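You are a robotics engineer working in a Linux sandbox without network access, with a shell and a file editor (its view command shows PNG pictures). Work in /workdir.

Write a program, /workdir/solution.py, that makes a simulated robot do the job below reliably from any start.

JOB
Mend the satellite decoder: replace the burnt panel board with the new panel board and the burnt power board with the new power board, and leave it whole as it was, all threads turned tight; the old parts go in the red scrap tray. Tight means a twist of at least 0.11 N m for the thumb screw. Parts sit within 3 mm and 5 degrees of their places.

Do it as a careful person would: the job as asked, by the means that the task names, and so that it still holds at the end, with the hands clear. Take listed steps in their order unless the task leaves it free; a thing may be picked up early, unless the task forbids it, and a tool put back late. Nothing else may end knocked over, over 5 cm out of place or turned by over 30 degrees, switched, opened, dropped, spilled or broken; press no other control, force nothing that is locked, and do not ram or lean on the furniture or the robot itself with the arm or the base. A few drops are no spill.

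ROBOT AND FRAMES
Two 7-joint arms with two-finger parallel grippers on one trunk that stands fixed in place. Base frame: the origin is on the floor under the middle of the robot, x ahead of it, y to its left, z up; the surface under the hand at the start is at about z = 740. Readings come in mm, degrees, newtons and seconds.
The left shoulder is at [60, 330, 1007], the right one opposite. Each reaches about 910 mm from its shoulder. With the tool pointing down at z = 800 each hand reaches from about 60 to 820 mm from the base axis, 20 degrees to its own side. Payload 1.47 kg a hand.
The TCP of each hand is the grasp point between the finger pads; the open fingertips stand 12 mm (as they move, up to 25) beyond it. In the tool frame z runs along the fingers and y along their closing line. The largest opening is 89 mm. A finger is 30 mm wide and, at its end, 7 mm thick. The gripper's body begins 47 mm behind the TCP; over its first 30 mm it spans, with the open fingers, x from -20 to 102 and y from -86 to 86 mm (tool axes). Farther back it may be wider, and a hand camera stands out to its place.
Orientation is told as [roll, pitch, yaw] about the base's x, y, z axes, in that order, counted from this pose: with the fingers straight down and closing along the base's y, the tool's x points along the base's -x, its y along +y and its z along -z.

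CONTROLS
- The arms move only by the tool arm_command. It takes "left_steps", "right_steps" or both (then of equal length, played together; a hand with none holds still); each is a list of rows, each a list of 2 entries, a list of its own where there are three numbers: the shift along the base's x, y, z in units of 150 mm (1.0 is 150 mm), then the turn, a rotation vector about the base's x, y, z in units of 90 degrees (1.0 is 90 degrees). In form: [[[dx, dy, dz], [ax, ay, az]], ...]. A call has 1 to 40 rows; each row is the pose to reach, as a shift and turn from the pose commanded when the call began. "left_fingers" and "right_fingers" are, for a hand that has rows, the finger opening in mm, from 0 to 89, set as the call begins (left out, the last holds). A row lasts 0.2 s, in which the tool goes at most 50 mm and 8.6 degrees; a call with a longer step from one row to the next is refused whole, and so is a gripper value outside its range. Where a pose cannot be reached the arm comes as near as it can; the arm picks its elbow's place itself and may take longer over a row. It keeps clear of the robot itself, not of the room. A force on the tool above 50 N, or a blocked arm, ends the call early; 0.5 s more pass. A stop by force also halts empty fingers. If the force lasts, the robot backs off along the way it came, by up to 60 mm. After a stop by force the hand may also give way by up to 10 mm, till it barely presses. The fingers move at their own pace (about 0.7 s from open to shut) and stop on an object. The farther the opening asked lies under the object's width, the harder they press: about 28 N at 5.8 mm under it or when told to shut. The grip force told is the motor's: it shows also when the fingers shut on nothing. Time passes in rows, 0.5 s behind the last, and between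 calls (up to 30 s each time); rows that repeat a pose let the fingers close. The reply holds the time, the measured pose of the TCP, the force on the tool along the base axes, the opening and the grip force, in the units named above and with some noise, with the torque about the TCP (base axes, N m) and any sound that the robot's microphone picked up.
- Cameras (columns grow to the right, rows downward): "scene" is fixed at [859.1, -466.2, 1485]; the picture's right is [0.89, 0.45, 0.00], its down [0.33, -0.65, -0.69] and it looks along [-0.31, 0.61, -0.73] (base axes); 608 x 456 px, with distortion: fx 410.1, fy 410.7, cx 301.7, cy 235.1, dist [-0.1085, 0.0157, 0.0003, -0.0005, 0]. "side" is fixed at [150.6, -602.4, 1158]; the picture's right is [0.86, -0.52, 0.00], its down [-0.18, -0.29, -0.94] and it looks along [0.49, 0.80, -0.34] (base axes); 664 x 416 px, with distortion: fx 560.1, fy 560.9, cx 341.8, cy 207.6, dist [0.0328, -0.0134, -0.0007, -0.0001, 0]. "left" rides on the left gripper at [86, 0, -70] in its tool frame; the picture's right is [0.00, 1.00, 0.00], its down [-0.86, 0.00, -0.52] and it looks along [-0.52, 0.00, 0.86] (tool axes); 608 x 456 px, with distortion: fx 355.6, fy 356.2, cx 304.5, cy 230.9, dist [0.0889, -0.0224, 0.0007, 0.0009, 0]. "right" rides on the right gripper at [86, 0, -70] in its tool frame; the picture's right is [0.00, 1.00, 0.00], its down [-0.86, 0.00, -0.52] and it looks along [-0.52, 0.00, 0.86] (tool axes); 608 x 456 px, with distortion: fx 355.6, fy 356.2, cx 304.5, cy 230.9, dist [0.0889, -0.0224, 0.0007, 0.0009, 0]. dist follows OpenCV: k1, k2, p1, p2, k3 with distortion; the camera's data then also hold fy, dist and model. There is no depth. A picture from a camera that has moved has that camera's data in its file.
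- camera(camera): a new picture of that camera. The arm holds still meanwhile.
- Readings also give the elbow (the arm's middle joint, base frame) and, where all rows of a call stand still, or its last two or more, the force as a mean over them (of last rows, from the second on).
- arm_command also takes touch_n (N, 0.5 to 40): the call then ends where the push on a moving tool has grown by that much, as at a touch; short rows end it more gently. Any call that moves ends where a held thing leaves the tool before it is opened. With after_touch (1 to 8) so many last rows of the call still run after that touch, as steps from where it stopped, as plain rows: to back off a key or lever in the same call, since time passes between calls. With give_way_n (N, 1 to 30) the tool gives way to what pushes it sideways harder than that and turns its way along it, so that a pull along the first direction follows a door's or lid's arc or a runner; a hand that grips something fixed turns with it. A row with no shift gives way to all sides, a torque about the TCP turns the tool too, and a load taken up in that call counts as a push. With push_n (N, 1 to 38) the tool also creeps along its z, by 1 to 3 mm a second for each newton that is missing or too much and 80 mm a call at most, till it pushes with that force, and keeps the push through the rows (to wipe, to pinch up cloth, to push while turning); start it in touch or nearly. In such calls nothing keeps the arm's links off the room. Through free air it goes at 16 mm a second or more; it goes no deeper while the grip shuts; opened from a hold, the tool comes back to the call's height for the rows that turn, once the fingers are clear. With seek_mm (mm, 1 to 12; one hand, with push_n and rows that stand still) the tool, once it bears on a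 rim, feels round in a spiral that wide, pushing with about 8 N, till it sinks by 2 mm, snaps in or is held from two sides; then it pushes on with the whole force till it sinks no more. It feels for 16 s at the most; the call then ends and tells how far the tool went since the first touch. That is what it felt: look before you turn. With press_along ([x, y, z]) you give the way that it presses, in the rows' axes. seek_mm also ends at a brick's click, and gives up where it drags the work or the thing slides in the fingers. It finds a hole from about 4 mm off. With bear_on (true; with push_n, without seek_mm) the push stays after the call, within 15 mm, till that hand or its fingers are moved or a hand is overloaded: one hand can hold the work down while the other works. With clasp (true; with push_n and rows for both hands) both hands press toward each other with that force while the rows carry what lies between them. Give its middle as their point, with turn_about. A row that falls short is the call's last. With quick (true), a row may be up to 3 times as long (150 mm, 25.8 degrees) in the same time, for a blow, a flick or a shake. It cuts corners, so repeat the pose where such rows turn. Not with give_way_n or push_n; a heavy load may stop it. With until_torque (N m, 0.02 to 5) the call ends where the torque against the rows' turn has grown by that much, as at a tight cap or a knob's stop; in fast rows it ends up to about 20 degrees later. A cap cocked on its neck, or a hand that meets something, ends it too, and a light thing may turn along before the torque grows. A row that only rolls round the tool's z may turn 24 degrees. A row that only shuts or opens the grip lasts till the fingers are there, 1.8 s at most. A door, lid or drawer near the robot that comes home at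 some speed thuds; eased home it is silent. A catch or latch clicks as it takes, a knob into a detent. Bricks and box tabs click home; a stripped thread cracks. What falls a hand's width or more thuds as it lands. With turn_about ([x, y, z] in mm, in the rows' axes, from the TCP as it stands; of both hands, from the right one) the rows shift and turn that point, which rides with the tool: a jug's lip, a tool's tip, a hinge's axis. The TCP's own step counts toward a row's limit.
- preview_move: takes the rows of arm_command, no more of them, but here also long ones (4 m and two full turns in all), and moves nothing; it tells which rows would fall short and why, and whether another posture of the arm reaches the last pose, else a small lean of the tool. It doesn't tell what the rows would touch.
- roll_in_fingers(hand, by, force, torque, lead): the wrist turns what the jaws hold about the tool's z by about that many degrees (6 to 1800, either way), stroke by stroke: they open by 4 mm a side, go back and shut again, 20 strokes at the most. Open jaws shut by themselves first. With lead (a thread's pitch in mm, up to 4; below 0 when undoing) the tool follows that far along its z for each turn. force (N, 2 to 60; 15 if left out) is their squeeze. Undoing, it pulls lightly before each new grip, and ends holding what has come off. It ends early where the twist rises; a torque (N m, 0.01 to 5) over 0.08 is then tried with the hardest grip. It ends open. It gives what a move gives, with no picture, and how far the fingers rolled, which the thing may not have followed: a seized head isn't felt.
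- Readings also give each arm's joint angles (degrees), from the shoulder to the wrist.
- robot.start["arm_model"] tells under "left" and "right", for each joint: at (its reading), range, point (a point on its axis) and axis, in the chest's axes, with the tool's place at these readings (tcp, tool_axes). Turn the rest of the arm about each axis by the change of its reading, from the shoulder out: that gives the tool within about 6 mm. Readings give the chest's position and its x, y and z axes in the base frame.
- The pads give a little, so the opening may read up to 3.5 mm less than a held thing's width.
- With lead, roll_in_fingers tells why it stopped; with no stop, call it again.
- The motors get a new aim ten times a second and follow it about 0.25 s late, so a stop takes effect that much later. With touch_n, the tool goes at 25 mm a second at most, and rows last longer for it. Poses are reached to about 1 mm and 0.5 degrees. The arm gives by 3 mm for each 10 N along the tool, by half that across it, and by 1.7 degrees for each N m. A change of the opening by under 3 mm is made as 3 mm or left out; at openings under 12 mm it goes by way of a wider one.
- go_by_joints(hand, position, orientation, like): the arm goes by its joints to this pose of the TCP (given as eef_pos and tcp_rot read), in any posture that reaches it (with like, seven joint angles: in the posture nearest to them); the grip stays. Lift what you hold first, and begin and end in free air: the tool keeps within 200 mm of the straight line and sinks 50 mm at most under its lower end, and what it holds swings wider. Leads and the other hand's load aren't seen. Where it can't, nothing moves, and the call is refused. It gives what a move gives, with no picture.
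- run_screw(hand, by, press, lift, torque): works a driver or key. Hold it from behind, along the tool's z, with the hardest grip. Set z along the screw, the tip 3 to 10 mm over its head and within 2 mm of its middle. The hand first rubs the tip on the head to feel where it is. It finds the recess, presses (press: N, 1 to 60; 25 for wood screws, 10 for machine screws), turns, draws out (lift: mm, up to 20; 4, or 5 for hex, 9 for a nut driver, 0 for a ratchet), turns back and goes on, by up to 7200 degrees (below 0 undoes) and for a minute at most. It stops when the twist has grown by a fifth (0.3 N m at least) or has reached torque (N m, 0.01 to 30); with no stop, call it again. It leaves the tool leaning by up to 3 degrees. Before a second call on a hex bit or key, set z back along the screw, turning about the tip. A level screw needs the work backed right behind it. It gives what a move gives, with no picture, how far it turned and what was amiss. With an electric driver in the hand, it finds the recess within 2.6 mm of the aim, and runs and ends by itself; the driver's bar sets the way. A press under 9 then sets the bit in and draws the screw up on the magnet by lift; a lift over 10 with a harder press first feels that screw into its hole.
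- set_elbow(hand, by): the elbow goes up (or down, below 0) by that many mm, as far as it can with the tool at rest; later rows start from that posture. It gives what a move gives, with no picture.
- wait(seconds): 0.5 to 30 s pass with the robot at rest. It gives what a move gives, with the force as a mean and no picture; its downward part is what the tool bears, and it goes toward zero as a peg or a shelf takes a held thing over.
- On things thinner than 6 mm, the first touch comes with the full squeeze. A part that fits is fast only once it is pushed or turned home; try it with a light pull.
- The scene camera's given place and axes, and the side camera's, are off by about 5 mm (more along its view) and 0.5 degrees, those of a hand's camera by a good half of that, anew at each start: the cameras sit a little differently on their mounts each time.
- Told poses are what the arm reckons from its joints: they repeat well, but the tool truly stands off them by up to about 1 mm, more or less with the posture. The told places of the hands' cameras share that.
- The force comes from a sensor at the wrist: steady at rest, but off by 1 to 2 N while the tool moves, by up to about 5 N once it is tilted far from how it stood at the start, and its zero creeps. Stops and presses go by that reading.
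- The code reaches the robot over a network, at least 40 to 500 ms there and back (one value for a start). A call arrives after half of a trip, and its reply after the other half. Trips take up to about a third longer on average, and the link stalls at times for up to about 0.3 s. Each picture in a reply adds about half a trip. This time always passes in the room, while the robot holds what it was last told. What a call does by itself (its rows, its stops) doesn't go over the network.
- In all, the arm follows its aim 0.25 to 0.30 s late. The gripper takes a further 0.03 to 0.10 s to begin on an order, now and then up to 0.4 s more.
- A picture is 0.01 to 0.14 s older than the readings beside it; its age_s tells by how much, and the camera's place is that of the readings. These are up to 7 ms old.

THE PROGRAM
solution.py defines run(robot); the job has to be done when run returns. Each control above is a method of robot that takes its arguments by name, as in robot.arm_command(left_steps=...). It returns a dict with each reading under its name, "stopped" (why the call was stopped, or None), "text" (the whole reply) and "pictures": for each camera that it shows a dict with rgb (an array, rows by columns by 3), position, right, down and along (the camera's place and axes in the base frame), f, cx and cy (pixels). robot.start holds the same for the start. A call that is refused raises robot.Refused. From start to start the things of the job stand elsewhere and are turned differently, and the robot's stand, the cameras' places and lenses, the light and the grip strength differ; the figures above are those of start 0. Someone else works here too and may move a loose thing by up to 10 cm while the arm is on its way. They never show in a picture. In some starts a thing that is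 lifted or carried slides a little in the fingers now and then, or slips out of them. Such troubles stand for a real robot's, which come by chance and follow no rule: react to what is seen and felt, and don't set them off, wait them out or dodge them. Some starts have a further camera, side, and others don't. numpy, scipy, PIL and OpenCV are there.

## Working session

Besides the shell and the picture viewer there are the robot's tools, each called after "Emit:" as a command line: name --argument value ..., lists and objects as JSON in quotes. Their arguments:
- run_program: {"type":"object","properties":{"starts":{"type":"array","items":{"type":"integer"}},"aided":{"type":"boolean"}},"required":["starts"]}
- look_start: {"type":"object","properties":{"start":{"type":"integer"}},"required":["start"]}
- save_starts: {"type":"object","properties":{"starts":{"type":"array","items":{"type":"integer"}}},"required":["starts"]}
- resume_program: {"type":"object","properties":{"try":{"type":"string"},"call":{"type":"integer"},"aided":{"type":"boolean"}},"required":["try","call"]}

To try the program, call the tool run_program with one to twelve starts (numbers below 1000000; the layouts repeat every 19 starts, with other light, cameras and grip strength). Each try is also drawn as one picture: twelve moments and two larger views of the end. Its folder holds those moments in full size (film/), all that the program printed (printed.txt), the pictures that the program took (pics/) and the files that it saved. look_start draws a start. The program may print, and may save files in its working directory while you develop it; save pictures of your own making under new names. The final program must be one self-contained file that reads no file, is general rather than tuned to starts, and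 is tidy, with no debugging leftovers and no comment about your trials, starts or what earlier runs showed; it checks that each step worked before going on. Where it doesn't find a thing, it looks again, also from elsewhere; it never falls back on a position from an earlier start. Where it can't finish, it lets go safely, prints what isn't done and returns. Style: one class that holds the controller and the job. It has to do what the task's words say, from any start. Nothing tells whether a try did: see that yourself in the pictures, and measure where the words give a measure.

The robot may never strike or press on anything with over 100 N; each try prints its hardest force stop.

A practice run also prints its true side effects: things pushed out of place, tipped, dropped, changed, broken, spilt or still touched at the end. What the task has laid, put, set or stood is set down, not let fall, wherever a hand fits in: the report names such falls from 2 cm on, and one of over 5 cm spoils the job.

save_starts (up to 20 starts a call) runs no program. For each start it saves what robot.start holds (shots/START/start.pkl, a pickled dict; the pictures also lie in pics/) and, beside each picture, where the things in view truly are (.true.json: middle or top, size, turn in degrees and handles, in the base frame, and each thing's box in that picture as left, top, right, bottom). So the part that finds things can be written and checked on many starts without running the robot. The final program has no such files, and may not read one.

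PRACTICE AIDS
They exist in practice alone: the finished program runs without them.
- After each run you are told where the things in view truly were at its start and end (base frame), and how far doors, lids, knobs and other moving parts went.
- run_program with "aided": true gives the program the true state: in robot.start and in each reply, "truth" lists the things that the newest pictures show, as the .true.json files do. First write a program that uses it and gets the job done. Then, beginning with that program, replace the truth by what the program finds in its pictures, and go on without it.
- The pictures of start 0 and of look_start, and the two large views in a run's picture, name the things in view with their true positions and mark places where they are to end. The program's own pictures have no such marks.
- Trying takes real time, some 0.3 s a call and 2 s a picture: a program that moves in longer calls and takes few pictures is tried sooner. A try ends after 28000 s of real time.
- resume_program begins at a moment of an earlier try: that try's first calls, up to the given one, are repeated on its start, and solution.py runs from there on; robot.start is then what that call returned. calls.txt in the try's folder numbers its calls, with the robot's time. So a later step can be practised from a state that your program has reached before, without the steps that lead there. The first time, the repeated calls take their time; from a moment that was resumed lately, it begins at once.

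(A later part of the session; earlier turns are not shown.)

```bash
cd /workdir && ls && wc -l src/* && cat src/a_head.py && cat build.py
```

```text
build.py
dev
list_truth.py
pics
runs
shots
solution.py
src
start0
v
  224 src/a_head.py
  285 src/b_vision.py
   59 src/c_arm.py
  606 src/d_job.py
 1174 total
"""Mend the satellite decoder: open it, change its two burnt boards and close it again.

Lengths are in mm, angles in degrees, forces in newtons. A pose is a 4 x 4 matrix.
"""
from itertools import product
from types import SimpleNamespace

import cv2
import numpy as np
from scipy import ndimage
from scipy.spatial.transform import Rotation

TABLE = 740.0
HANDS = ("left", "right")
OTHER = {"left": "right", "right": "left"}
SIDE = {"left": 1, "right": -1}


# ---------------------------------------------------------------- poses

def shift(x=0.0, y=0.0, z=0.0):
    pose = np.eye(4)
    pose[:3, 3] = x, y, z
    return pose


def turn(x=0.0, y=0.0, z=0.0):
    """The turn by a rotation vector."""
    pose = np.eye(4)
    pose[:3, :3] = cv2.Rodrigues(np.radians([x, y, z]).astype(float))[0]
    return pose


def turn_of(pose):
    return Rotation.from_matrix(pose[:3, :3]).as_rotvec(degrees=True)


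def yaw_of(pose):
    return np.degrees(np.arctan2(pose[1, 0], pose[0, 0]))


def wrap(angle):
    return (angle + 180) % 360 - 180


def apply(pose, points):
    return np.asarray(points, float) @ pose[:3, :3].T + pose[:3, 3]


def unit(vectors):
    return vectors / np.linalg.norm(vectors, axis=-1, keepdims=True)


def on_table(x, y, yaw):
    return shift(x, y, TABLE) @ turn(z=yaw)


def axes_of(pose):
    return shift(*-pose[:3, 3]) @ pose


def at_least(height, pose):
    return shift(z=max(height - pose[2, 3], 0)) @ pose


def close(a, b, distance, angle):
    return length(a[:3, 3] - b[:3, 3]) < distance and length(turn_of(inverse(a) @ b)) < angle


def poses_between(start, goal, pace):
    """Poses on a straight line to the goal, turning about the vertical and tilting at even rates."""
    way, change = (goal - start)[:3, 3], axes_of(goal @ inverse(start))
    yaw = wrap(2 * np.degrees(np.arctan2(*Rotation.from_matrix(change[:3, :3]).as_quat()[2:])))
    tilt = turn_of(turn(z=-yaw) @ change)
    count = int(max(length(way) / pace, length([yaw, *tilt]) / 8)) + 1
    return [shift(*start[:3, 3] + k * way) @ turn(z=k * yaw) @ turn(*k * tilt) @ axes_of(start)
            for k in np.arange(1, count + 1) / count]


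def require(condition, complaint):
    if not condition:
        raise RuntimeError(complaint)


inverse = np.linalg.inv
length = np.linalg.norm
DOWN = turn(y=180)


# ---------------------------------------------------------------- the parts

# Colour of each surface, and how sure it is to be brighter (+) or darker (-) than its neighbours.
# "any" hides what is behind it and is not measured itself.
PAINTS = {
    "table": ((196, 172, 120), 0.03),
    "grey": ((86, 88, 90), 0.0),
    "green": ((45, 110, 50), 0.0),
    "yellow": ((170, 140, 45), 0.0),
    "blue": ((45, 70, 140), 0.0),
    "red": ((165, 50, 42), 0.0),
    "brown": ((75, 58, 45), -0.4),
    "white": ((190, 188, 180), 0.3),
    "dark": ((40, 40, 40), -0.5),
    "slot": ((40, 41, 42), -0.5),
    "any": ((90, 90, 90), 0.0),
}
PAINT = {name: index for index, name in enumerate(PAINTS)}


def shape(*boxes):
    """A body made of boxes (paint, x0, x1, y0, y1, z0, z1), with points along its edges."""
    low = np.array([np.minimum(box[1::2], box[2::2]) for box in boxes], float)
    high = np.array([np.maximum(box[1::2], box[2::2]) for box in boxes], float)
    paint = np.array([PAINT[box[0]] for box in boxes])
    corners = np.array([list(product(*zip(a, b))) for a, b in zip(low, high)])
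    rows = []
    for k, axis in product(np.flatnonzero(paint != PAINT["any"]), range(3)):
        size, way = high[k, axis] - low[k, axis], np.eye(3)[axis]
        count = 1 if paint[k] == PAINT["slot"] else int(np.clip(size / 2.5, 3, 2.5 * size ** 0.5))
        for corner in corners[k][corners[k][:, axis] == low[k, axis]]:
            rows += [(*corner + way * size * (n + 1) / (count + 1), *way, size) for n in range(count)]
    rows = np.reshape(rows, (-1, 7))
    return SimpleNamespace(boxes=boxes, low=low, high=high, paint=paint, corners=corners,
                           points=rows[:, :3], ways=rows[:, 3:6], sizes=rows[:, 6])


def both_sides(paint, x0, x1, *rest):
    return (paint, x0, x1, *rest), (paint, -x0, -x1, *rest)


# The decoder's frame: the origin lies on the table under the vent, y points to the screws' side.
SHELL = (("grey", -109.7, 109.7, -71, 69.7, 3, 5),
         *both_sides("grey", 108, 110, -71, 69.7, 3, 24),
         ("grey", -109.7, 109.7, 67.3, 69.8, 3, 44.4),
         ("grey", -113.6, 113.6, -75.3, -70.9, 4, 47),
         ("any", -118, 118, -79, 74, 0, 4.9))
BASE = shape(*SHELL,
             *both_sides("any", 91, 105, 52, 66, 5, 45),
             *both_sides("grey", 56, 66.5, -51, -41, 5, 29),
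             ("green", -3.5, 91.5, -30.5, 54.5, 8.6, 10.1),
             ("white", 28.3, 71.7, 24.3, 49.7, 20.1, 20.2),
             ("white", 27.9, 52.1, -26, -16, 30.7, 30.8))
COVER = shape(("grey", -114, 114, -69.7, 73.9, 45, 47),
              *both_sides("grey", 112, 114, -69.7, 73.9, 10, 47),
              ("grey", -50, 50, -20, 20, 47, 59),
              *[("slot", x - 1.15, x + 1.15, -14.15, 14.15, 59, 59.1) for x in range(-42, 43, 6)],
              *both_sides("any", 88, 108, 49, 69, 47, 66))
DECODER = shape(*SHELL, *COVER.boxes)
PANEL = shape(("green", -62.5, 62.5, -0.8, 0.8, -14, 14),
              ("any", -30, 6, -7.8, -0.8, -8, 8),
              ("any", 9, 52, -7, -0.8, -6, 6))
CAPACITORS = ((-26, 9.3), (-19.2, -15.2), (23.5, -3), (22.3, -15.7))
POWER = shape(("yellow", -35, 35, -22.5, 22.5, 0, 1.6),
              ("dark", -11.7, 11.9, -7.7, 7.7, 1.6, 23.6),
              ("any", -8.5, 8.5, -11.5, 11.5, 4, 21),
              *[("any", x - 4, x + 4, y - 4, y + 4, 1.6, 13.6) for x, y in CAPACITORS])
PLUG = shape(("blue", -12, 12, -6, 6, 9, 20.6),
             ("blue", -12, 12, -30, -6, 18.6, 20.6),
             ("blue", -12, 12, -30, -19.5, 13, 20.6),
             ("any", -10, 10, -1.5, 1.5, 0, 9))
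TRAY = shape(("red", -99.6, 99.6, -69.6, 69.6, 0, 27.8))
TRAY_FLOOR = shape(("red", -88, 88, -58, 58, 0, 4))
SCREWS = ((-98, 59), (98, 59))
SCREW_TOP = 61


def repainted(body, paint, place=(0, 0, 0)):
    """The boxes of a body in one paint, moved to a place."""
    return [(paint, *np.add(box[1:], np.repeat(place, 2))) for box in body.boxes]


def grips_from_above(height, yaw, width, opening, y=0.0):
    """The two ways of holding a part with which it can be put in its place."""
    return [SimpleNamespace(pose=shift(0, y, height) @ turn(z=yaw + half) @ DOWN, width=width, opening=opening,
                            shut=0, upright=True) for half in (0, 180)]


def part(name, body, grips=(), seat=(0, 0, 0), entry=0, rests=(np.eye(4),), marks=(), mark_size=1):
    """A thing of the job.

    seat: its place in the decoder. entry: how far above that it first can touch.
    rests: the ways it can lie. marks: spots of strong contrast that tell its two ends apart.
    """
    return SimpleNamespace(name=name, shape=body, paint=body.boxes[0][0], grips=grips, seat=shift(*seat),
                           entry=entry, rests=rests, marks=np.reshape(marks, (-1, 3)), mark_size=mark_size,
                           pose=None, view=None, inside=False, grip=None, in_hand=None)


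def panel_board(name, paint):
    by_the_edges = [SimpleNamespace(pose=turn(z=face) @ turn(y=end) @ shift(x, 19) @ turn(x=90), width=28.2,
                                    opening=42, shut=23, upright=False)
                    for face, end, x in product((0, 180), (0, 180), (45, 55))]
    pads = ((5.1, -6.2), (55.2, -1.4), (46.5, -1.3), (40, -8), (35.4, 7.3), (35.8, -7.4), (-5.8, -1.5), (-39.5, 3.7))
    return part(name, shape(repainted(PANEL, paint)[0], *PANEL.boxes[1:]),
                grips_from_above(33.5, 0, 2.6, 13) + by_the_edges, (0, -46, 25), 18,
                (turn(x=90), turn(x=-90), np.eye(4)), [(x, 0.8, z) for x, z in pads], 2)


def power_board(name, paint):
    return part(name, shape(repainted(POWER, paint)[0], *POWER.boxes[1:]), grips_from_above(40, 90, 24, 36),
                (-55, 18, 14), 7, marks=[(-19.2, -15.2, 4), (-19.2, -15.2, 9), (-26, -7.3, 3)], mark_size=3.5)


def vented(name, body):
    return part(name, body, grips_from_above(73, 0, 40, 64), (0, 0.4, 0), 37,
                marks=[(-94, 55, 50), (94, 55, 50)], mark_size=7)


def link_plug():
    return part("link plug", PLUG, grips_from_above(36, 90, 24, 36, y=-2), (40, -21, 22), 9, [turn(x=21)])


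def corners_of(item, pose):
    return apply(pose, item.shape.corners.reshape(-1, 3))


def middle_of(item, pose):
    corners = corners_of(item, pose)
    return (corners.min(0) + corners.max(0)) / 2


def floating(item, pose, height):
    """The pose, moved up or down till the item's lowest point is that high over the table."""
    return shift(z=TABLE + height - corners_of(item, pose)[:, 2].min()) @ pose
"""build.py final | dev [troubles=N] [last=K] [resume=RUN:CALL]"""
import sys,glob,base64,pickle,zlib
src=''.join(open(f).read() for f in sorted(glob.glob('/workdir/src/*.py')))
if sys.argv[1]=='dev':
    o=dict(a.split('=') for a in sys.argv[2:]); st=None; first=0
    if 'resume' in o:
        r,first=o['resume'].split(':'); s=pickle.loads(zlib.decompress(open(f'/workdir/runs/{r}/state_{first}.pkl','rb').read()))
        for p in s['parts']: p.view=None
        s['reading']={k:v for k,v in s['reading'].items() if k not in('pictures','truth')}
        st=base64.b64encode(zlib.compress(pickle.dumps(s))).decode()
    src+=f"\nTROUBLES, LAST, FIRST = {o.get('troubles',99)}, {o.get('last')}, {first}\nSTATE = {st!r}\n"+open('/workdir/dev/wrap.py').read()
    if 'extra' in o: src+=open(o['extra']).read()
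compile(src,'solution.py','exec'); open('/workdir/solution.py','w').write(src)
```

```bash
cd /workdir && cat src/b_vision.py
```

```text
# ---------------------------------------------------------------- measuring

# How far a fit may shift and turn a thing, along and about three axes.
FIXED = (1e-4,) * 6
FLAT = (20, 20, 0.03, 0.02, 0.02, 10)
KNOWN = (0.5, 0.5, 0.3, 0.1, 0.1, 0.2)
NUDGED = (20, 20, 0.5, 0.2, 0.2, 10)
LOOSE = (20, 20, 3, 2, 2, 10)
PINCHED = (5, 0.4, 5, 0.5, 5, 0.5)
SAME_ARM = (0.25, 0.25, 0.25, 0.025, 0.025, 0.025)
OTHER_ARM = (2, 2, 2, 0.3, 0.3, 0.3)
MOUNTED = (5, 5, 5, 0.4, 0.4, 0.4)
REACHES = (20, 14, 9, 6, 4, 2.5, 1.5, 1.5, 1.5)  # how far a fit looks for edges, stage by stage
CAMERA = shift(86.3, 0, -70) @ turn(y=-31.1) @ turn(z=90)


def sight(point, distance, yaw, lean=0.0):
    """The pose of a tool whose camera sees a point from this distance, clear of the fingers."""
    return shift(*point) @ turn(z=yaw) @ turn(y=-lean) @ DOWN @ shift(*-apply(CAMERA, (0, -distance / 6, distance)))


def gripper(opening):
    """The gripper's body and its fingers in the tool frame, with a little to spare."""
    tip, inner = 24.3 - 12.3 * (opening / 89) ** 3, opening / 2 - 1
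    boxes = [("any", -24, 104, -inner - 46, inner + 46, -130, -45)]
    for side in (1, -1):
        boxes += [("any", -17, 17, side * inner, side * (inner + 8), tip - 42, tip + 1),
                  ("any", -17, 17, side * inner, side * (inner + 14), tip - 42, tip - 14),
                  ("any", -19, 19, side * inner, side * (inner + 22), tip - 60, tip - 34),
                  ("any", -19, 19, side * inner, side * (inner + 36), tip - 75, tip - 48)]
    return shape(*boxes)


def white_balance(rgb):
    """Gains that take a camera's colour cast away, from a picture that shows mostly the table."""
    pixels = cv2.blur(rgb, (5, 5))[::6, ::6].reshape(-1, 3) + 1.0
    red, green, blue = pixels.T
    pixels = pixels[(red > 1.15 * blue) & (red > 0.95 * green) & (red < 1.6 * green) & (pixels.max(1) < 250)]
    pixels = pixels[pixels[:, 1] >= np.median(pixels[:, 1])]
    gains = PAINTS["table"][0] / np.median(pixels / pixels[:, 1:2], 0)
    return gains / gains[1]


def view_of(picture, gains, mount, opening):
    eye = shift(*picture["position"])
    eye[:3, :3] = Rotation.from_matrix(np.c_[picture["right"], picture["down"], picture["along"]]).as_matrix()
    view = SimpleNamespace(image=(picture["rgb"] * gains).astype(np.float32), eye=eye @ mount, slack=FIXED,
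                           focal=np.array([picture["f"], picture.get("fy", picture["f"])]),
                           centre=np.array([picture["cx"], picture["cy"]]), dist=picture.get("dist", np.zeros(5)))
    clear = np.ones(view.image.shape[:2], np.uint8)
    for corners in gripper(opening).corners[1:]:
        pixels = project(view, apply(eye @ inverse(CAMERA), corners))[0]
        cv2.fillConvexPoly(clear, cv2.convexHull(pixels.astype(np.int32)), 0)
    view.open = cv2.erode(clear, np.ones((9, 9))).astype(np.float32)
    return view


def project(view, points):
    """Pixels and depths of points in the base frame."""
    local = apply(inverse(view.eye), points)
    depth = np.maximum(local[..., 2], 1.0)
    x, y = local[..., 0] / depth, local[..., 1] / depth
    k1, k2, p1, p2, k3 = view.dist
    r = np.minimum(x * x + y * y, 1.5)
    gain = 1 + r * (k1 + r * (k2 + r * k3))
    bent = np.stack([x * gain + 2 * p1 * x * y + p2 * (r + 2 * x * x),
                     y * gain + p1 * (r + 2 * y * y) + 2 * p2 * x * y], -1)
    return np.clip(bent * view.focal + view.centre, -9999, 9999), depth


def sample(image, pixels):
    if not pixels.size:
        return np.zeros(pixels.shape[:2])
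    return cv2.remap(image, pixels.astype(np.float32), None, cv2.INTER_LINEAR)


def cast(origin, targets, things):
    """The paint that each ray meets first, and where (1 is at its target)."""
    nearest, paint = np.full(len(targets), np.inf), np.full(len(targets), PAINT["table"])
    for thing in things:
        back = inverse(thing.pose)
        start = apply(back, origin)[..., None, :]
        way = apply(back, targets)[:, None] - start + 1e-9
        a, b = (thing.shape.low - start) / way, (thing.shape.high - start) / way
        enter, leave = np.minimum(a, b).max(2), np.maximum(a, b).min(2)
        enter[(enter > leave) | (enter < 0)] = np.inf
        closer = enter.min(1) < nearest
        nearest[closer] = enter.min(1)[closer]
        paint[closer] = thing.shape.paint[enter.argmin(1)][closer]
    return paint, nearest


def outline(view, thing, things):
    """Points of a thing's edges at which the view shows one paint next to another."""
    eye = view.eye[:3, 3]
    points = apply(thing.pose, thing.shape.points)
    ways = thing.shape.ways @ thing.pose[:3, :3].T
    pixels, depth = project(view, points)
    keep = sample(view.open, pixels[None])[0] > 0.99
    slant = length(np.cross(ways, unit(points - eye)), axis=1)
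    keep &= (slant > 0.25) & (slant * thing.shape.sizes * view.focal[0] / depth > 3.5)
    keep &= cast(eye, points, things)[1] > 1 - 0.3 / depth
    points, ways, depth = points[keep], ways[keep], depth[keep]
    across = unit(np.cross(ways, points - eye))
    step = across * (depth / view.focal[0])[:, None]
    far_a, a, b, far_b = (cast(eye, points + k * step, things)[0] for k in (1.5, 0.1, -0.1, -1.5))
    keep = (a != b) & (a == far_a) & (b == far_b) & (a != PAINT["any"]) & (b != PAINT["any"])
    tone = np.array([np.log(colour) - np.log(colour).mean() + bright for colour, bright in PAINTS.values()])
    back = inverse(thing.pose)
    return SimpleNamespace(points=apply(back, points[keep]), ways=ways[keep] @ back[:3, :3].T,
                           across=across[keep] @ back[:3, :3].T, contrast=unit(tone[a[keep]] - tone[b[keep]]),
                           fine=(a[keep] == PAINT["slot"]) | (b[keep] == PAINT["slot"]))


def edge_gaps(view, pose, edges, reach):
    """How many pixels each edge lies beside its place, how that changes per mm, and which were found."""
    points = apply(pose, edges.points)
    pixels, depth = project(view, points)
    slopes = np.stack([project(view, points + 0.01 * axis)[0] - pixels for axis in np.eye(3)], 1) / 0.01
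    along = unit(np.einsum("ni,nij->nj", edges.ways @ pose[:3, :3].T, slopes) + 1e-9)
    normal = along[:, ::-1] * (1, -1)
    normal *= np.sign(np.einsum("ni,nij,nj->n", edges.across @ pose[:3, :3].T, slopes, normal))[:, None]
    span = np.maximum(reach * view.focal[0] / depth, 3.0)
    steps = np.linspace(-1.4, 1.4, 43)
    line = pixels[:, None] + steps[:, None] * (span[:, None] * normal)[:, None]
    colours = sum(sample(view.image, line + k * along[:, None]) for k in (-2, -1, 0, 1, 2)) / 5
    if reach > 2:
        colours = 100 * np.log(colours + 15)  # so that edges in shadow count as much as lit ones
    rise = 7.5 * ndimage.gaussian_filter1d(np.einsum("nsc,nc->ns", colours, edges.contrast), 3, order=1)
    rise *= sample(view.open, line) > 0.99
    before, here, after = rise[:, 5:-7], rise[:, 6:-6], rise[:, 7:-5]
    peaks = here * (here > before) * (here >= after) * (before != 0) * (after != 0)
    best = np.arange(len(points)), (peaks * (1 - 0.5 * steps[6:-6] ** 2)).argmax(1)
    between = 0.5 * (after[best] - before[best]) / np.maximum(2 * here[best] - before[best] - after[best], 1e-6)
    gaps = (steps[6:-6][best[1]] + np.clip(between, -1, 1) * (steps[1] - steps[0])) * span
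    found = (peaks[best] > 2.5) & (~edges.fine | (reach < 3))
    return gaps, np.einsum("nij,nj->ni", slopes, normal), found, span


def leverage(frame, points, slopes):
    """Pixels per mm and per degree when the points move with a frame, along and about its axes."""
    slopes = slopes @ frame[:3, :3]
    return np.hstack([slopes, np.radians(np.cross(apply(inverse(frame), points), slopes))])


def model(body, pose, slack=FIXED, axes=np.eye(4)):
    return SimpleNamespace(shape=body, pose=pose, slack=slack, axes=axes_of(axes), score=0.0)


def fit(views, things, reaches=REACHES[1:], mount_slack=FIXED):
    """Move things and cameras, each within its slack, till the things' edges lie on the pictures'.

    Sets pose and score (the share of its edges that was found) of each thing and returns the
    correction of the mount that all the views have in common.
    """
    movers = [*things, *views]
    slack = np.concatenate([mover.slack for mover in movers] + [np.broadcast_to(mount_slack, 6)])
    moved, mount, edges = np.zeros(len(slack)), np.eye(4), {}
    for stage, reach in enumerate(reaches):
        rows, gaps, spans = [np.zeros((0, len(slack)))], [[]], [[]]
        hits = [[] for _ in things]
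        frames = [shift(*thing.pose[:3, 3]) @ thing.axes for thing in things]
        for (v, view), (t, thing) in product(enumerate(views, len(things)), enumerate(things)):
            if stage % 3 == 0:
                edges[v, t] = outline(view, thing, things)
            if not len(edges[v, t].points):
                continue
            gap, slopes, found, span = edge_gaps(view, thing.pose, edges[v, t], reach)
            hits[t] += list((found & (np.abs(gap) < 0.4 * span))[~edges[v, t].fine])
            points = apply(thing.pose, edges[v, t].points[found])
            row = np.zeros((len(points), len(slack)))
            row[:, 6 * t:6 * t + 6] = leverage(frames[t], points, slopes[found])
            row[:, 6 * v:6 * v + 6] = row[:, -6:] = -leverage(view.eye, points, slopes[found])
            rows.append(row)
            gaps.append(gap[found])
            spans.append(span[found])
        rows, gaps, spans = np.vstack(rows), np.concatenate(gaps), np.concatenate(spans)
        change = np.zeros(len(slack))
        for width in (1, 0.5, 0.25, 0.15, 0.12):
            weighted = rows.T / (1 + ((gaps - rows @ change) / (width * spans)) ** 2) ** 2
            change = np.linalg.solve(weighted @ rows + np.diag(slack ** -2.0), weighted @ gaps - moved / slack ** 2)
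        moved += change
        steps = [shift(*part[:3]) @ turn(*part[3:]) for part in change.reshape(-1, 6)]
        mount = mount @ steps[-1]
        for thing, frame, step, hit in zip(things, frames, steps, hits):
            thing.pose = frame @ step @ inverse(frame) @ thing.pose
            thing.score = sum(hit) / max(len(hit), 12)
        for view, step in zip(views, steps[len(things):]):
            view.eye = view.eye @ steps[-1] @ step
    return mount


# ---------------------------------------------------------------- finding

CELL = 3
CELLS = np.mgrid[150:880:CELL, -540:690:CELL].transpose(1, 2, 0).astype(float)


def painted(view, paint):
    """Where a view shows this paint."""
    red, green, blue = np.moveaxis(cv2.GaussianBlur(view.image, (0, 0), 1) + 2, 2, 0)
    warm, cool, light = np.log(red / green), np.log(blue / green), green / np.percentile(green, 80)
    return {"table": (np.abs(warm - 0.13) < 0.065) & (np.abs(cool + 0.37) < 0.11) & (light > 0.3),
            "grey": (np.abs(warm) < 0.1) & (np.abs(cool + 0.04) < 0.14) & (light < 1.1),
            "green": (warm < -0.25) & (cool < -0.25),
            "yellow": (np.abs(warm - 0.12) < 0.12) & (cool < -0.52),
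            "blue": cool > 0.2,
            "red": warm > 0.55,
            "brown": (np.abs(warm - 0.2) < 0.2) & (cool < 0.05) & (light < 0.55)}[paint].astype(np.float32)


def plan(views, paint, height):
    """A map of the table at a height: 1 where the views show the paint, -1 where not, 0 where unseen."""
    votes, seen = 0, 0
    for view in views:
        pixels = project(view, np.insert(CELLS, 2, TABLE + height, 2))[0]
        votes += sample(view.open * (2 * painted(view, paint) - 1), pixels)
        seen += sample(view.open, pixels)
    return votes / np.maximum(seen, 1)


def area(body, pose, margin=0.0, cells=CELLS):
    """The cells of a map that lie under a body or within a margin of it."""
    corners = (apply(pose, body.corners.reshape(-1, 3))[:, :2] - cells[0, 0]) / CELL
    mask = np.zeros(cells.shape[:2], np.uint8)
    hull = cv2.convexHull(np.round(corners[:, ::-1]).astype(np.int32))
    cv2.polylines(cv2.fillConvexPoly(mask, hull, 1), [hull], True, 1, max(round(2 * margin / CELL), 1))
    return mask > 0


def mean_under(values, body, pose, inner=None, outer=0.0):
    """For a body put at each cell of a map, the map's mean under it, or between two margins round it."""
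    reach = CELL * int((length(body.corners, axis=2).max() + length(pose[:2, 3]) + outer) / CELL + 1)
    cells = np.mgrid[-reach:reach + 1:CELL, -reach:reach + 1:CELL].transpose(1, 2, 0)
    stencil = area(body, pose, outer, cells)
    if inner is not None:
        stencil &= ~area(body, pose, inner, cells)
    return cv2.filter2D(values.astype(np.float32), -1, stencil / stencil.sum(), borderType=cv2.BORDER_REPLICATE)


def candidates(views, item, elsewhere):
    """Poses at which a patch of the item's paint and size lies, the likeliest first."""
    found = []
    for rest in item.rests:
        middle = middle_of(item, rest)
        rest = floating(item, shift(*-middle) @ rest, 0)
        paint = np.where(elsewhere, -0.5, plan(views, item.paint, middle_of(item, rest)[2] - TABLE))
        poses = [turn(z=yaw) @ rest for yaw in range(0, 180, 6)]
        matches = np.array([mean_under(paint, item.shape, pose) - mean_under(paint, item.shape, pose, 3, 18)
                            for pose in poses])
        best = matches.max(0)
        for _ in range(3):
            cell = np.unravel_index(best.argmax(), best.shape)
            if best[cell] > 0.5:
                found.append((best[cell], shift(*CELLS[cell]) @ poses[matches.argmax(0)[cell]]))
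            best[length(CELLS - CELLS[cell], axis=2) < 90] = 0
    return [pose for _, pose in sorted(found, key=lambda match: -match[0])]


def speckle(view, item, pose):
    """How much contrast the view shows at an item's marks."""
    patch = np.array(list(product(np.linspace(-1, 1, 7), repeat=2))) * item.mark_size @ view.eye[:3, :2].T
    values = [0.0]
    for mark in apply(pose, item.marks):
        pixels = project(view, mark + patch)[0][None]
        if sample(view.open, pixels).min() > 0.99:
            values.append(np.log(sample(view.image, pixels)[0] + 5).std(0).max())
    return np.mean(values)


def recognise(view, item, poses):
    """The model that fits the view best, of those that start from these poses, either way round."""
    things = []
    for pose, yaw in product(poses, (0, 180)):
        middle = shift(*middle_of(item, pose))
        pose = middle @ turn(z=yaw) @ inverse(middle) @ pose
        loose = model(item.shape, pose, LOOSE)
        fit([view], [loose])
        level = shift(*loose.pose[:2, 3], pose[2, 3]) @ turn(z=yaw_of(loose.pose @ inverse(pose))) @ axes_of(pose)
        flat = model(item.shape, level, FLAT)
        fit([view], [flat], REACHES[4:])
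        things.append(flat if flat.score > loose.score - 0.08 else loose)
    return max(things, key=lambda thing: thing.score + 2 * speckle(view, item, thing.pose), default=None)
```

```bash
cd /workdir && cat src/c_arm.py && sed -n 1,330p src/d_job.py
```

```text
# ---------------------------------------------------------------- the arms

def arm_of(start, hand):
    told = start["arm_model"][hand]
    chest, tool = shift(*start["chest position"]), shift(*told["tcp"])
    chest[:3, :3] = Rotation.from_matrix(np.transpose(start["chest axes"])).as_matrix()
    tool[:3, :3] = Rotation.from_matrix(np.transpose(told["tool_axes"])).as_matrix()
    return SimpleNamespace(points=apply(chest, told["point"]), axes=unit(apply(axes_of(chest), told["axis"])),
                           angles=np.array(told["at"]), ends=np.array(told["range"]), tool=chest @ tool)


def forward(arm, angles):
    """The tool's pose at these joint angles, and a point and the direction of each joint's axis."""
    pose, points, axes = np.eye(4), [], []
    for point, axis, angle in zip(arm.points, arm.axes, angles - arm.angles):
        points.append(apply(pose, point))
        axes.append(pose[:3, :3] @ axis)
        joint = turn(*axis * angle)
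        joint[:3, 3] = point - apply(joint, point)
        pose = pose @ joint
    return pose @ arm.tool, np.array(points), np.array(axes)


def bearing_of(arm, point):
    return np.degrees(np.arctan2(*(point - arm.points[0])[1::-1]))


def posture(arm, goal):
    """Joint angles, elbow up, that reach a pose of the tool; None where there are none."""
    bearing = bearing_of(arm, goal[:3, 3]) * arm.axes[0, 2]
    for swivel in (0, 25, -25):
        angles = np.array([bearing, 10, swivel, 90, 0, 80, 0], float)
        pose, _, axes = forward(arm, angles)
        angles[6] = turn_of(goal @ inverse(pose)) @ axes[6]
        for _ in range(20):
            pose, points, axes = forward(arm, angles)
            miss = np.r_[(goal - pose)[:3, 3] / 300, np.radians(turn_of(goal @ inverse(pose)))]
            if length(miss) < 1e-3:
                break
            rates = np.c_[np.cross(axes, pose[:3, 3] - points) / 300, axes].T * (1, 1, 0, 1, 1, 1, 1)
            change = np.degrees(np.linalg.solve(rates.T @ rates + 1e-4 * np.eye(7), rates.T @ miss))
            angles = wrap(angles + change * min(1, 25 / np.abs(change).max()))
        else:
            return None
        if leeway(arm, angles) > 3:
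            return angles
    return None


def leeway(arm, angles):
    """By how many degrees a posture stays off the joints' ends and off the stretched elbow."""
    return min((angles - arm.ends[:, 0]).min(), (arm.ends[:, 1] - angles).min(), angles[3] - 15)


def twist(arm, a, b):
    """About how far the tool turns about the vertical on its way from one posture to another."""
    return (b - a) @ forward(arm, (a + b) / 2)[2][:, 2]


# ---------------------------------------------------------------- the job

HOVER = TABLE + 150  # an empty hand moves freely above this height
CARRY = 62  # a part passes the decoder's walls this high over the table
BENCH = on_table(450, -20, -90)  # where both hands can work on the decoder
STROKE, PITCH = 320, 0.7
TIGHT = 0.15  # N m
SEEN = 0.6  # the share of a thing's edges that has to show


class Mender:
    """Drives the two arms and does the job. A step that goes wrong raises RuntimeError and is tried again."""

    def __init__(self, robot):
        self.robot, self.reading = robot, robot.start
        self.arms = {hand: arm_of(robot.start, hand) for hand in HANDS}
        self.gains, self.mounts, self.held = {}, {}, {}
        self.case, self.cover = vented("decoder", DECODER), vented("cover", COVER)
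        self.plug, self.tray = link_plug(), part("scrap tray", TRAY)
        self.old_panel = panel_board("burnt panel board", "brown")
        self.new_panel = panel_board("new panel board", "green")
        self.old_power = power_board("burnt power board", "brown")
        self.new_power = power_board("new power board", "yellow")
        self.parts = [self.case, self.cover, self.plug, self.tray,
                      self.old_panel, self.new_panel, self.old_power, self.new_power]
        for item in (self.cover, self.plug, self.old_panel, self.old_power):
            item.inside = True
        self.home = self.clutter = None
        self.strokes_left = dict.fromkeys(SCREWS, 8)

    # ------------------------------------------------------------ moving

    def tool(self, hand):
        pose = shift(*self.reading[hand + "_eef_pos"])
        pose[:3, :3] = Rotation.from_euler("xyz", self.reading[hand + "_tcp_rot"], degrees=True).as_matrix()
        return pose @ DOWN

    def angles(self, hand):
        return np.array(self.reading[hand + "_joint angles"])

    def opening(self, hand):
        return self.reading[hand + "_grip_width"]

    def load(self, hand):
        return -self.reading[hand + "_wrist_force"][2]

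    def command(self, hand, steps, fingers=None, **options):
        """Play steps (a shift and a rotation vector each); returns why the arm stopped early, if it did."""
        options[hand + "_steps"] = (np.array(steps, float) / [[150], [90]]).tolist()
        if fingers is not None:
            options[hand + "_fingers"] = fingers
        self.reading = self.robot.arm_command(**options)
        return self.reading["stopped"]

    def follow(self, hand, poses, fingers=None, **options):
        start = self.tool(hand)
        steps = [((pose - start)[:3, 3], turn_of(pose @ inverse(start))) for pose in poses]
        return self.command(hand, steps + steps[-1:], fingers, **options)

    def set_fingers(self, hand, opening):
        self.command(hand, np.zeros((1, 2, 3)), opening)

    def move(self, hand, goal, fingers=None, pace=40):
        stopped = self.follow(hand, poses_between(self.tool(hand), goal, pace), fingers)
        require(not stopped, stopped)

    def feel(self, hand, goal, force, pace=4):
        """Move on till the tool is there or touches something; returns how far it stays off."""
        self.follow(hand, poses_between(self.tool(hand), goal, pace), touch_n=force)
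        return length((goal - self.tool(hand))[:3, 3])

    def lower(self, hand, goal, force, beyond=5, pace=2.5, way=(0, 0, 1)):
        """Line up over the goal and sink till the tool bears on something; returns its height over the goal."""
        height = (self.tool(hand) - goal)[2, 3]
        heights = np.linspace(height, -beyond, int(np.clip((height + beyond) / pace + 2, 2, 39)))
        self.follow(hand, [shift(*np.multiply(way, z)) @ goal for z in heights[1:]], touch_n=force)
        return (self.tool(hand) - goal)[2, 3]

    def rise(self, hand, height=HOVER):
        if self.tool(hand)[2, 3] < height - 5:
            self.move(hand, at_least(height, self.tool(hand)))

    def swing(self, hand, goal):
        angles = posture(self.arms[hand], goal)
        require(angles is not None, f"the {hand} arm cannot reach its goal")
        orientation = Rotation.from_matrix((goal @ DOWN)[:3, :3]).as_euler("xyz", degrees=True)
        self.reading = self.robot.go_by_joints(hand=hand, position=goal[:3, 3].tolist(),
                                               orientation=orientation.tolist(), like=angles.tolist())
        require(not self.reading["stopped"], self.reading["stopped"])

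    def travel(self, hand, goal):
        """Go by the joints, well above the table, to a pose up there; higher up if there is no such way."""
        self.rise(hand)
        try:
            self.swing(hand, goal)
        except self.robot.Refused:
            self.rise(hand, HOVER + 70)
            self.swing(hand, goal @ shift(z=-70))
            self.move(hand, goal)

    def park(self, hand):
        goal = sight((450, 370 * SIDE[hand], TABLE), 455, 45 * SIDE[hand], -18)
        if not close(self.tool(hand), goal, 10, 5):
            self.travel(hand, goal)

    def strain(self, hand, *poses):
        """How awkward it is for a hand to take these poses one after the other."""
        arm, cost = self.arms[hand], 0.0
        before, ease = self.angles(hand), 120
        for pose in poses:
            angles = posture(arm, pose)
            if angles is None:
                return np.inf
            camera = apply(pose, (102, 0, -47))
            cost += max(25 - leeway(arm, angles), 0) + (twist(arm, before, angles) / ease) ** 2
            cost += 0.3 * max(length((camera - BENCH[:3, 3])[:2] / (1, 2)) - 220, 0) + max(TABLE + 60 - camera[2], 0)
            before, ease = angles, 50
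        return cost

    # ------------------------------------------------------------ looking

    def view(self, hand):
        picture = self.robot.camera(camera=hand)["pictures"][hand]
        if hand not in self.gains:
            self.gains[hand] = white_balance(picture["rgb"])
        return view_of(picture, self.gains[hand], self.mounts.get(hand, np.eye(4)), self.opening(hand))

    def look(self, hand, point, distance, yaws=range(0, 360, 30), leans=(0, 20)):
        goals = [(sight(point, distance, yaw, lean), lean) for yaw, lean in product(yaws, leans)]
        self.travel(hand, min(goals, key=lambda goal: self.strain(hand, goal[0]) + goal[1] / 2)[0])
        if hand not in self.held and self.opening(hand) < 80:
            self.set_fingers(hand, 89)

    def survey(self, ahead=450):
        """Pictures of the whole table; notes where it is not bare."""
        views = []
        for hand in HANDS:
            self.park(OTHER[hand])
            self.look(hand, (ahead, 110 * SIDE[hand], TABLE), 455, [10 * SIDE[hand]], [-21])
            views.append(self.view(hand))
            self.park(hand)
            views.append(self.view(hand))
        self.clutter = np.max([plan([view], "table", 0) for view in views], 0) <= 0
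        return views

    def where(self, item):
        return self.case.pose @ item.seat if item.inside else item.pose

    def others(self, item):
        """The other things that are known to lie about."""
        return [other for other in self.parts
                if other is not item and other.pose is not None and not other.inside and other.grip is None]

    def candidates(self, views, item):
        alike = [area(other.shape, other.pose) for other in self.others(item) if other.paint == item.paint]
        return candidates(views, item, np.any(alike, 0))

    def hints(self, item):
        """Where to look for a thing: where it was last, then wherever the table shows its like."""
        if item.pose is not None:
            yield item.pose
        for ahead in (450, 380):
            yield from self.candidates(self.survey(ahead), item)[:2]

    def find(self, hand, item):
        """Make sure that a thing's pose is known from a close look."""
        item = self.case if item.inside else item
        if item.view is not None:
            return
        distance = 330 if item.paint in ("grey", "red") else 235
        for pose in self.hints(item):
            for _ in range(3):
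                aim = middle_of(item, floating(item, pose, 0))
                self.look(hand, aim, distance)
                view = self.view(hand)
                thing = recognise(view, item, self.candidates([view], item)[:4])
                if thing is None:
                    break
                pose = thing.pose
                if length(middle_of(item, pose) - aim) < 50:
                    if thing.score < SEEN:
                        break
                    item.pose, item.view = pose, view
                    return
        raise RuntimeError(f"the {item.name} is nowhere to be seen")

    def confirm(self, hand, item):
        """Check from where the hand is that a thing still lies where it was found, and refine its pose."""
        item = self.case if item.inside else item
        thing = model(item.shape, item.pose, NUDGED)
        fit([self.view(hand)], [thing])
        require(thing.score > SEEN, f"the {item.name} is not where it was")
        item.pose = thing.pose

    def calibrate(self, hand):
        """Find how a hand's camera sits on its mount, by looking at the decoder from all round."""
        if hand in self.mounts:
            return
        self.park(OTHER[hand])
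        self.find(hand, self.case)
        views, point, arm = [], middle_of(self.case, self.case.pose), self.arms[hand]
        for yaw in (30, 120, 240, 330):
            self.look(hand, point, 300, [bearing_of(arm, point) + SIDE[hand] * yaw + off for off in (-20, 0, 20)])
            views.append(self.view(hand))
            views[-1].slack = SAME_ARM
        thing = model(self.case.shape, floating(self.case, on_table(*self.case.pose[:2, 3], yaw_of(self.case.pose)), 0), FLAT)
        mount = fit(views, [thing], REACHES, MOUNTED)
        require(thing.score > 0.75, "the decoder did not stay in place while it was measured")
        self.mounts[hand], self.case.pose = mount, thing.pose

    def measure(self, hand, thing):
        """Measure a part against the decoder in the pictures of both hands."""
        views = [self.view(hand), self.view(OTHER[hand])]
        views[1].slack = OTHER_ARM
        case = model(shape(*SHELL) if thing.shape is self.cover.shape else self.case.shape, self.case.pose, KNOWN)
        fit(views, [thing, case, model(gripper(self.opening(hand)), self.tool(hand))], REACHES[2:])
        require(case.score > SEEN, "the decoder is not where it was")
        require(thing.score > SEEN, "the part is not where it should be")
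        self.case.pose = case.pose
        return thing.pose

    def measure_held(self, hand):
        item, tool = self.held[hand], self.tool(hand)
        item.in_hand = inverse(tool) @ self.measure(hand, model(item.shape, tool @ item.in_hand, PINCHED, tool))

    # ------------------------------------------------------------ handling

    def set_inside(self, item, inside):
        item.pose, item.inside = self.case.pose @ item.seat, inside
        hidden = [box for other in self.parts if other.inside for box in repainted(other.shape, "any", other.seat[:3, 3])]
        self.case.shape = DECODER if self.cover.inside else shape(*BASE.boxes, *hidden)

    def has_hold(self, hand):
        return abs(self.opening(hand) - self.held[hand].grip.width) < 1.5 + self.held[hand].grip.width / 20

    def check_hold(self, hand):
        item = self.held[hand]
        item.pose = self.tool(hand) @ item.in_hand
        require(self.has_hold(hand), f"the {hand} hand has no proper hold of the {item.name}")

    def take_hold(self, hand, item, grip):
        self.set_fingers(hand, grip.shut)
        self.held[hand], item.grip, item.in_hand = item, grip, inverse(grip.pose)
        self.check_hold(hand)

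    def let_go(self, hand):
        item = self.held.pop(hand)
        self.set_fingers(hand, item.grip.opening)
        item.grip = item.view = None
        self.rise(hand)

    def easiest_grip(self, hand, item, goals):
        """The cost and the grip with which a hand best takes a thing to one of these poses."""
        pose, choices = self.where(item), [(np.inf, None)]
        for grip in item.grips:
            tool = pose @ grip.pose
            if tool[2, 2] < -0.75:
                cost = min(self.strain(hand, tool, goal @ grip.pose) for goal in goals)
                if not grip.upright:
                    fingertips = area(shape(*gripper(grip.opening + 8).boxes[1::4]), tool) & ~area(item.shape, pose, 5)
                    cost += 150 * np.mean(plan([item.view], "table", 4)[fingertips] < 0) + length(grip.pose[:3, 3]) / 2
                choices.append((cost, grip))
        return min(choices, key=lambda choice: choice[0])

    def pick(self, hand, item, goals):
        grip = self.easiest_grip(hand, item, goals)[1]
        require(grip, f"the {hand} hand cannot grip the {item.name} as it lies")
        goal = self.where(item) @ grip.pose
        self.travel(hand, goal @ shift(z=min((HOVER - goal[2, 3]) / goal[2, 2], -100)))
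        self.confirm(hand, item)
        goal = self.where(item) @ grip.pose
        self.move(hand, goal @ shift(z=-32), grip.opening, pace=20)
        require(self.feel(hand, goal, 4) < 3, f"something is in the way of the fingers at the {item.name}")
        self.take_hold(hand, item, grip)

    def take_out(self, hand):
        """Draw the held part out of the decoder."""
        item = self.held[hand]
        self.move(hand, shift(z=12) @ self.tool(hand), pace=3)
        self.check_hold(hand)
        self.set_inside(item, False)

    def skimming(self, item, pose, least):
        """The pose at the height at which a carried thing just clears what lies about there."""
        near = area(item.shape, pose, 25)
        tops = [corners_of(other, other.pose)[:, 2].max() - TABLE + 11 for other in self.others(item)
                if (near & area(other.shape, other.pose)).any()]
        return floating(item, pose, max([least, *tops]))

    def carry(self, hand, pose, least=35):
        """Bring what a hand holds over this pose, no higher than it has to go."""
        item, arm, grip = self.held[hand], self.arms[hand], inverse(self.held[hand].in_hand)
        path = [self.skimming(item, step @ item.in_hand, least) @ grip
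                for step in (self.tool(hand), *poses_between(self.tool(hand), pose @ grip, 22))]
        if path[0][2, 3] > self.tool(hand)[2, 3]:
            self.move(hand, path[0], pace=15)
            self.check_hold(hand)
        angles = posture(arm, path[-1])
        require(angles is not None, f"the {hand} arm cannot bring the {item.name} to its goal")
        if abs(twist(arm, self.angles(hand), angles)) < 178:
            self.follow(hand, [at_least(self.tool(hand)[2, 3] - 25 * n, step) for n, step in enumerate(path)][1:])
            self.check_hold(hand)
        if not close(self.tool(hand), path[-1], 8, 3):
            self.travel(hand, at_least(HOVER + 20, path[-1]))
            self.move(hand, path[-1])
        self.check_hold(hand)

    def set_down(self, hand, pose, leeway=5):
        item = self.held[hand]
        goal = pose @ inverse(item.in_hand)
        if self.tool(hand)[2, 3] > goal[2, 3] + 45:
            self.move(hand, shift(z=35) @ goal)
        height = self.lower(hand, goal, max(self.load(hand), 0) + 2.5, beyond=8, pace=4)
        self.check_hold(hand)
        require(height < leeway, f"the {item.name} has come down on something")
        self.let_go(hand)

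    def free_spot(self, item, wanted, margin=45, reach=150):
        """The pose near the wanted one at which a thing has the table to itself."""
        taken = self.clutter & ~area(self.case.shape, self.case.pose, 15)
        for other in self.others(item):
            taken |= area(other.shape, other.pose)
        away = length(CELLS - wanted[:2, 3], axis=2)
        cost = away + sum(weight * mean_under(taken, item.shape, axes_of(wanted), outer=rim)
                          for weight, rim in ((10000, 0), (4000, margin)))
        cell = np.unravel_index(np.where(away < reach, cost, np.inf).argmin(), away.shape)
        return floating(item, wanted if away[cell] < CELL else shift(*CELLS[cell] - wanted[:2, 3]) @ wanted, 0)
```

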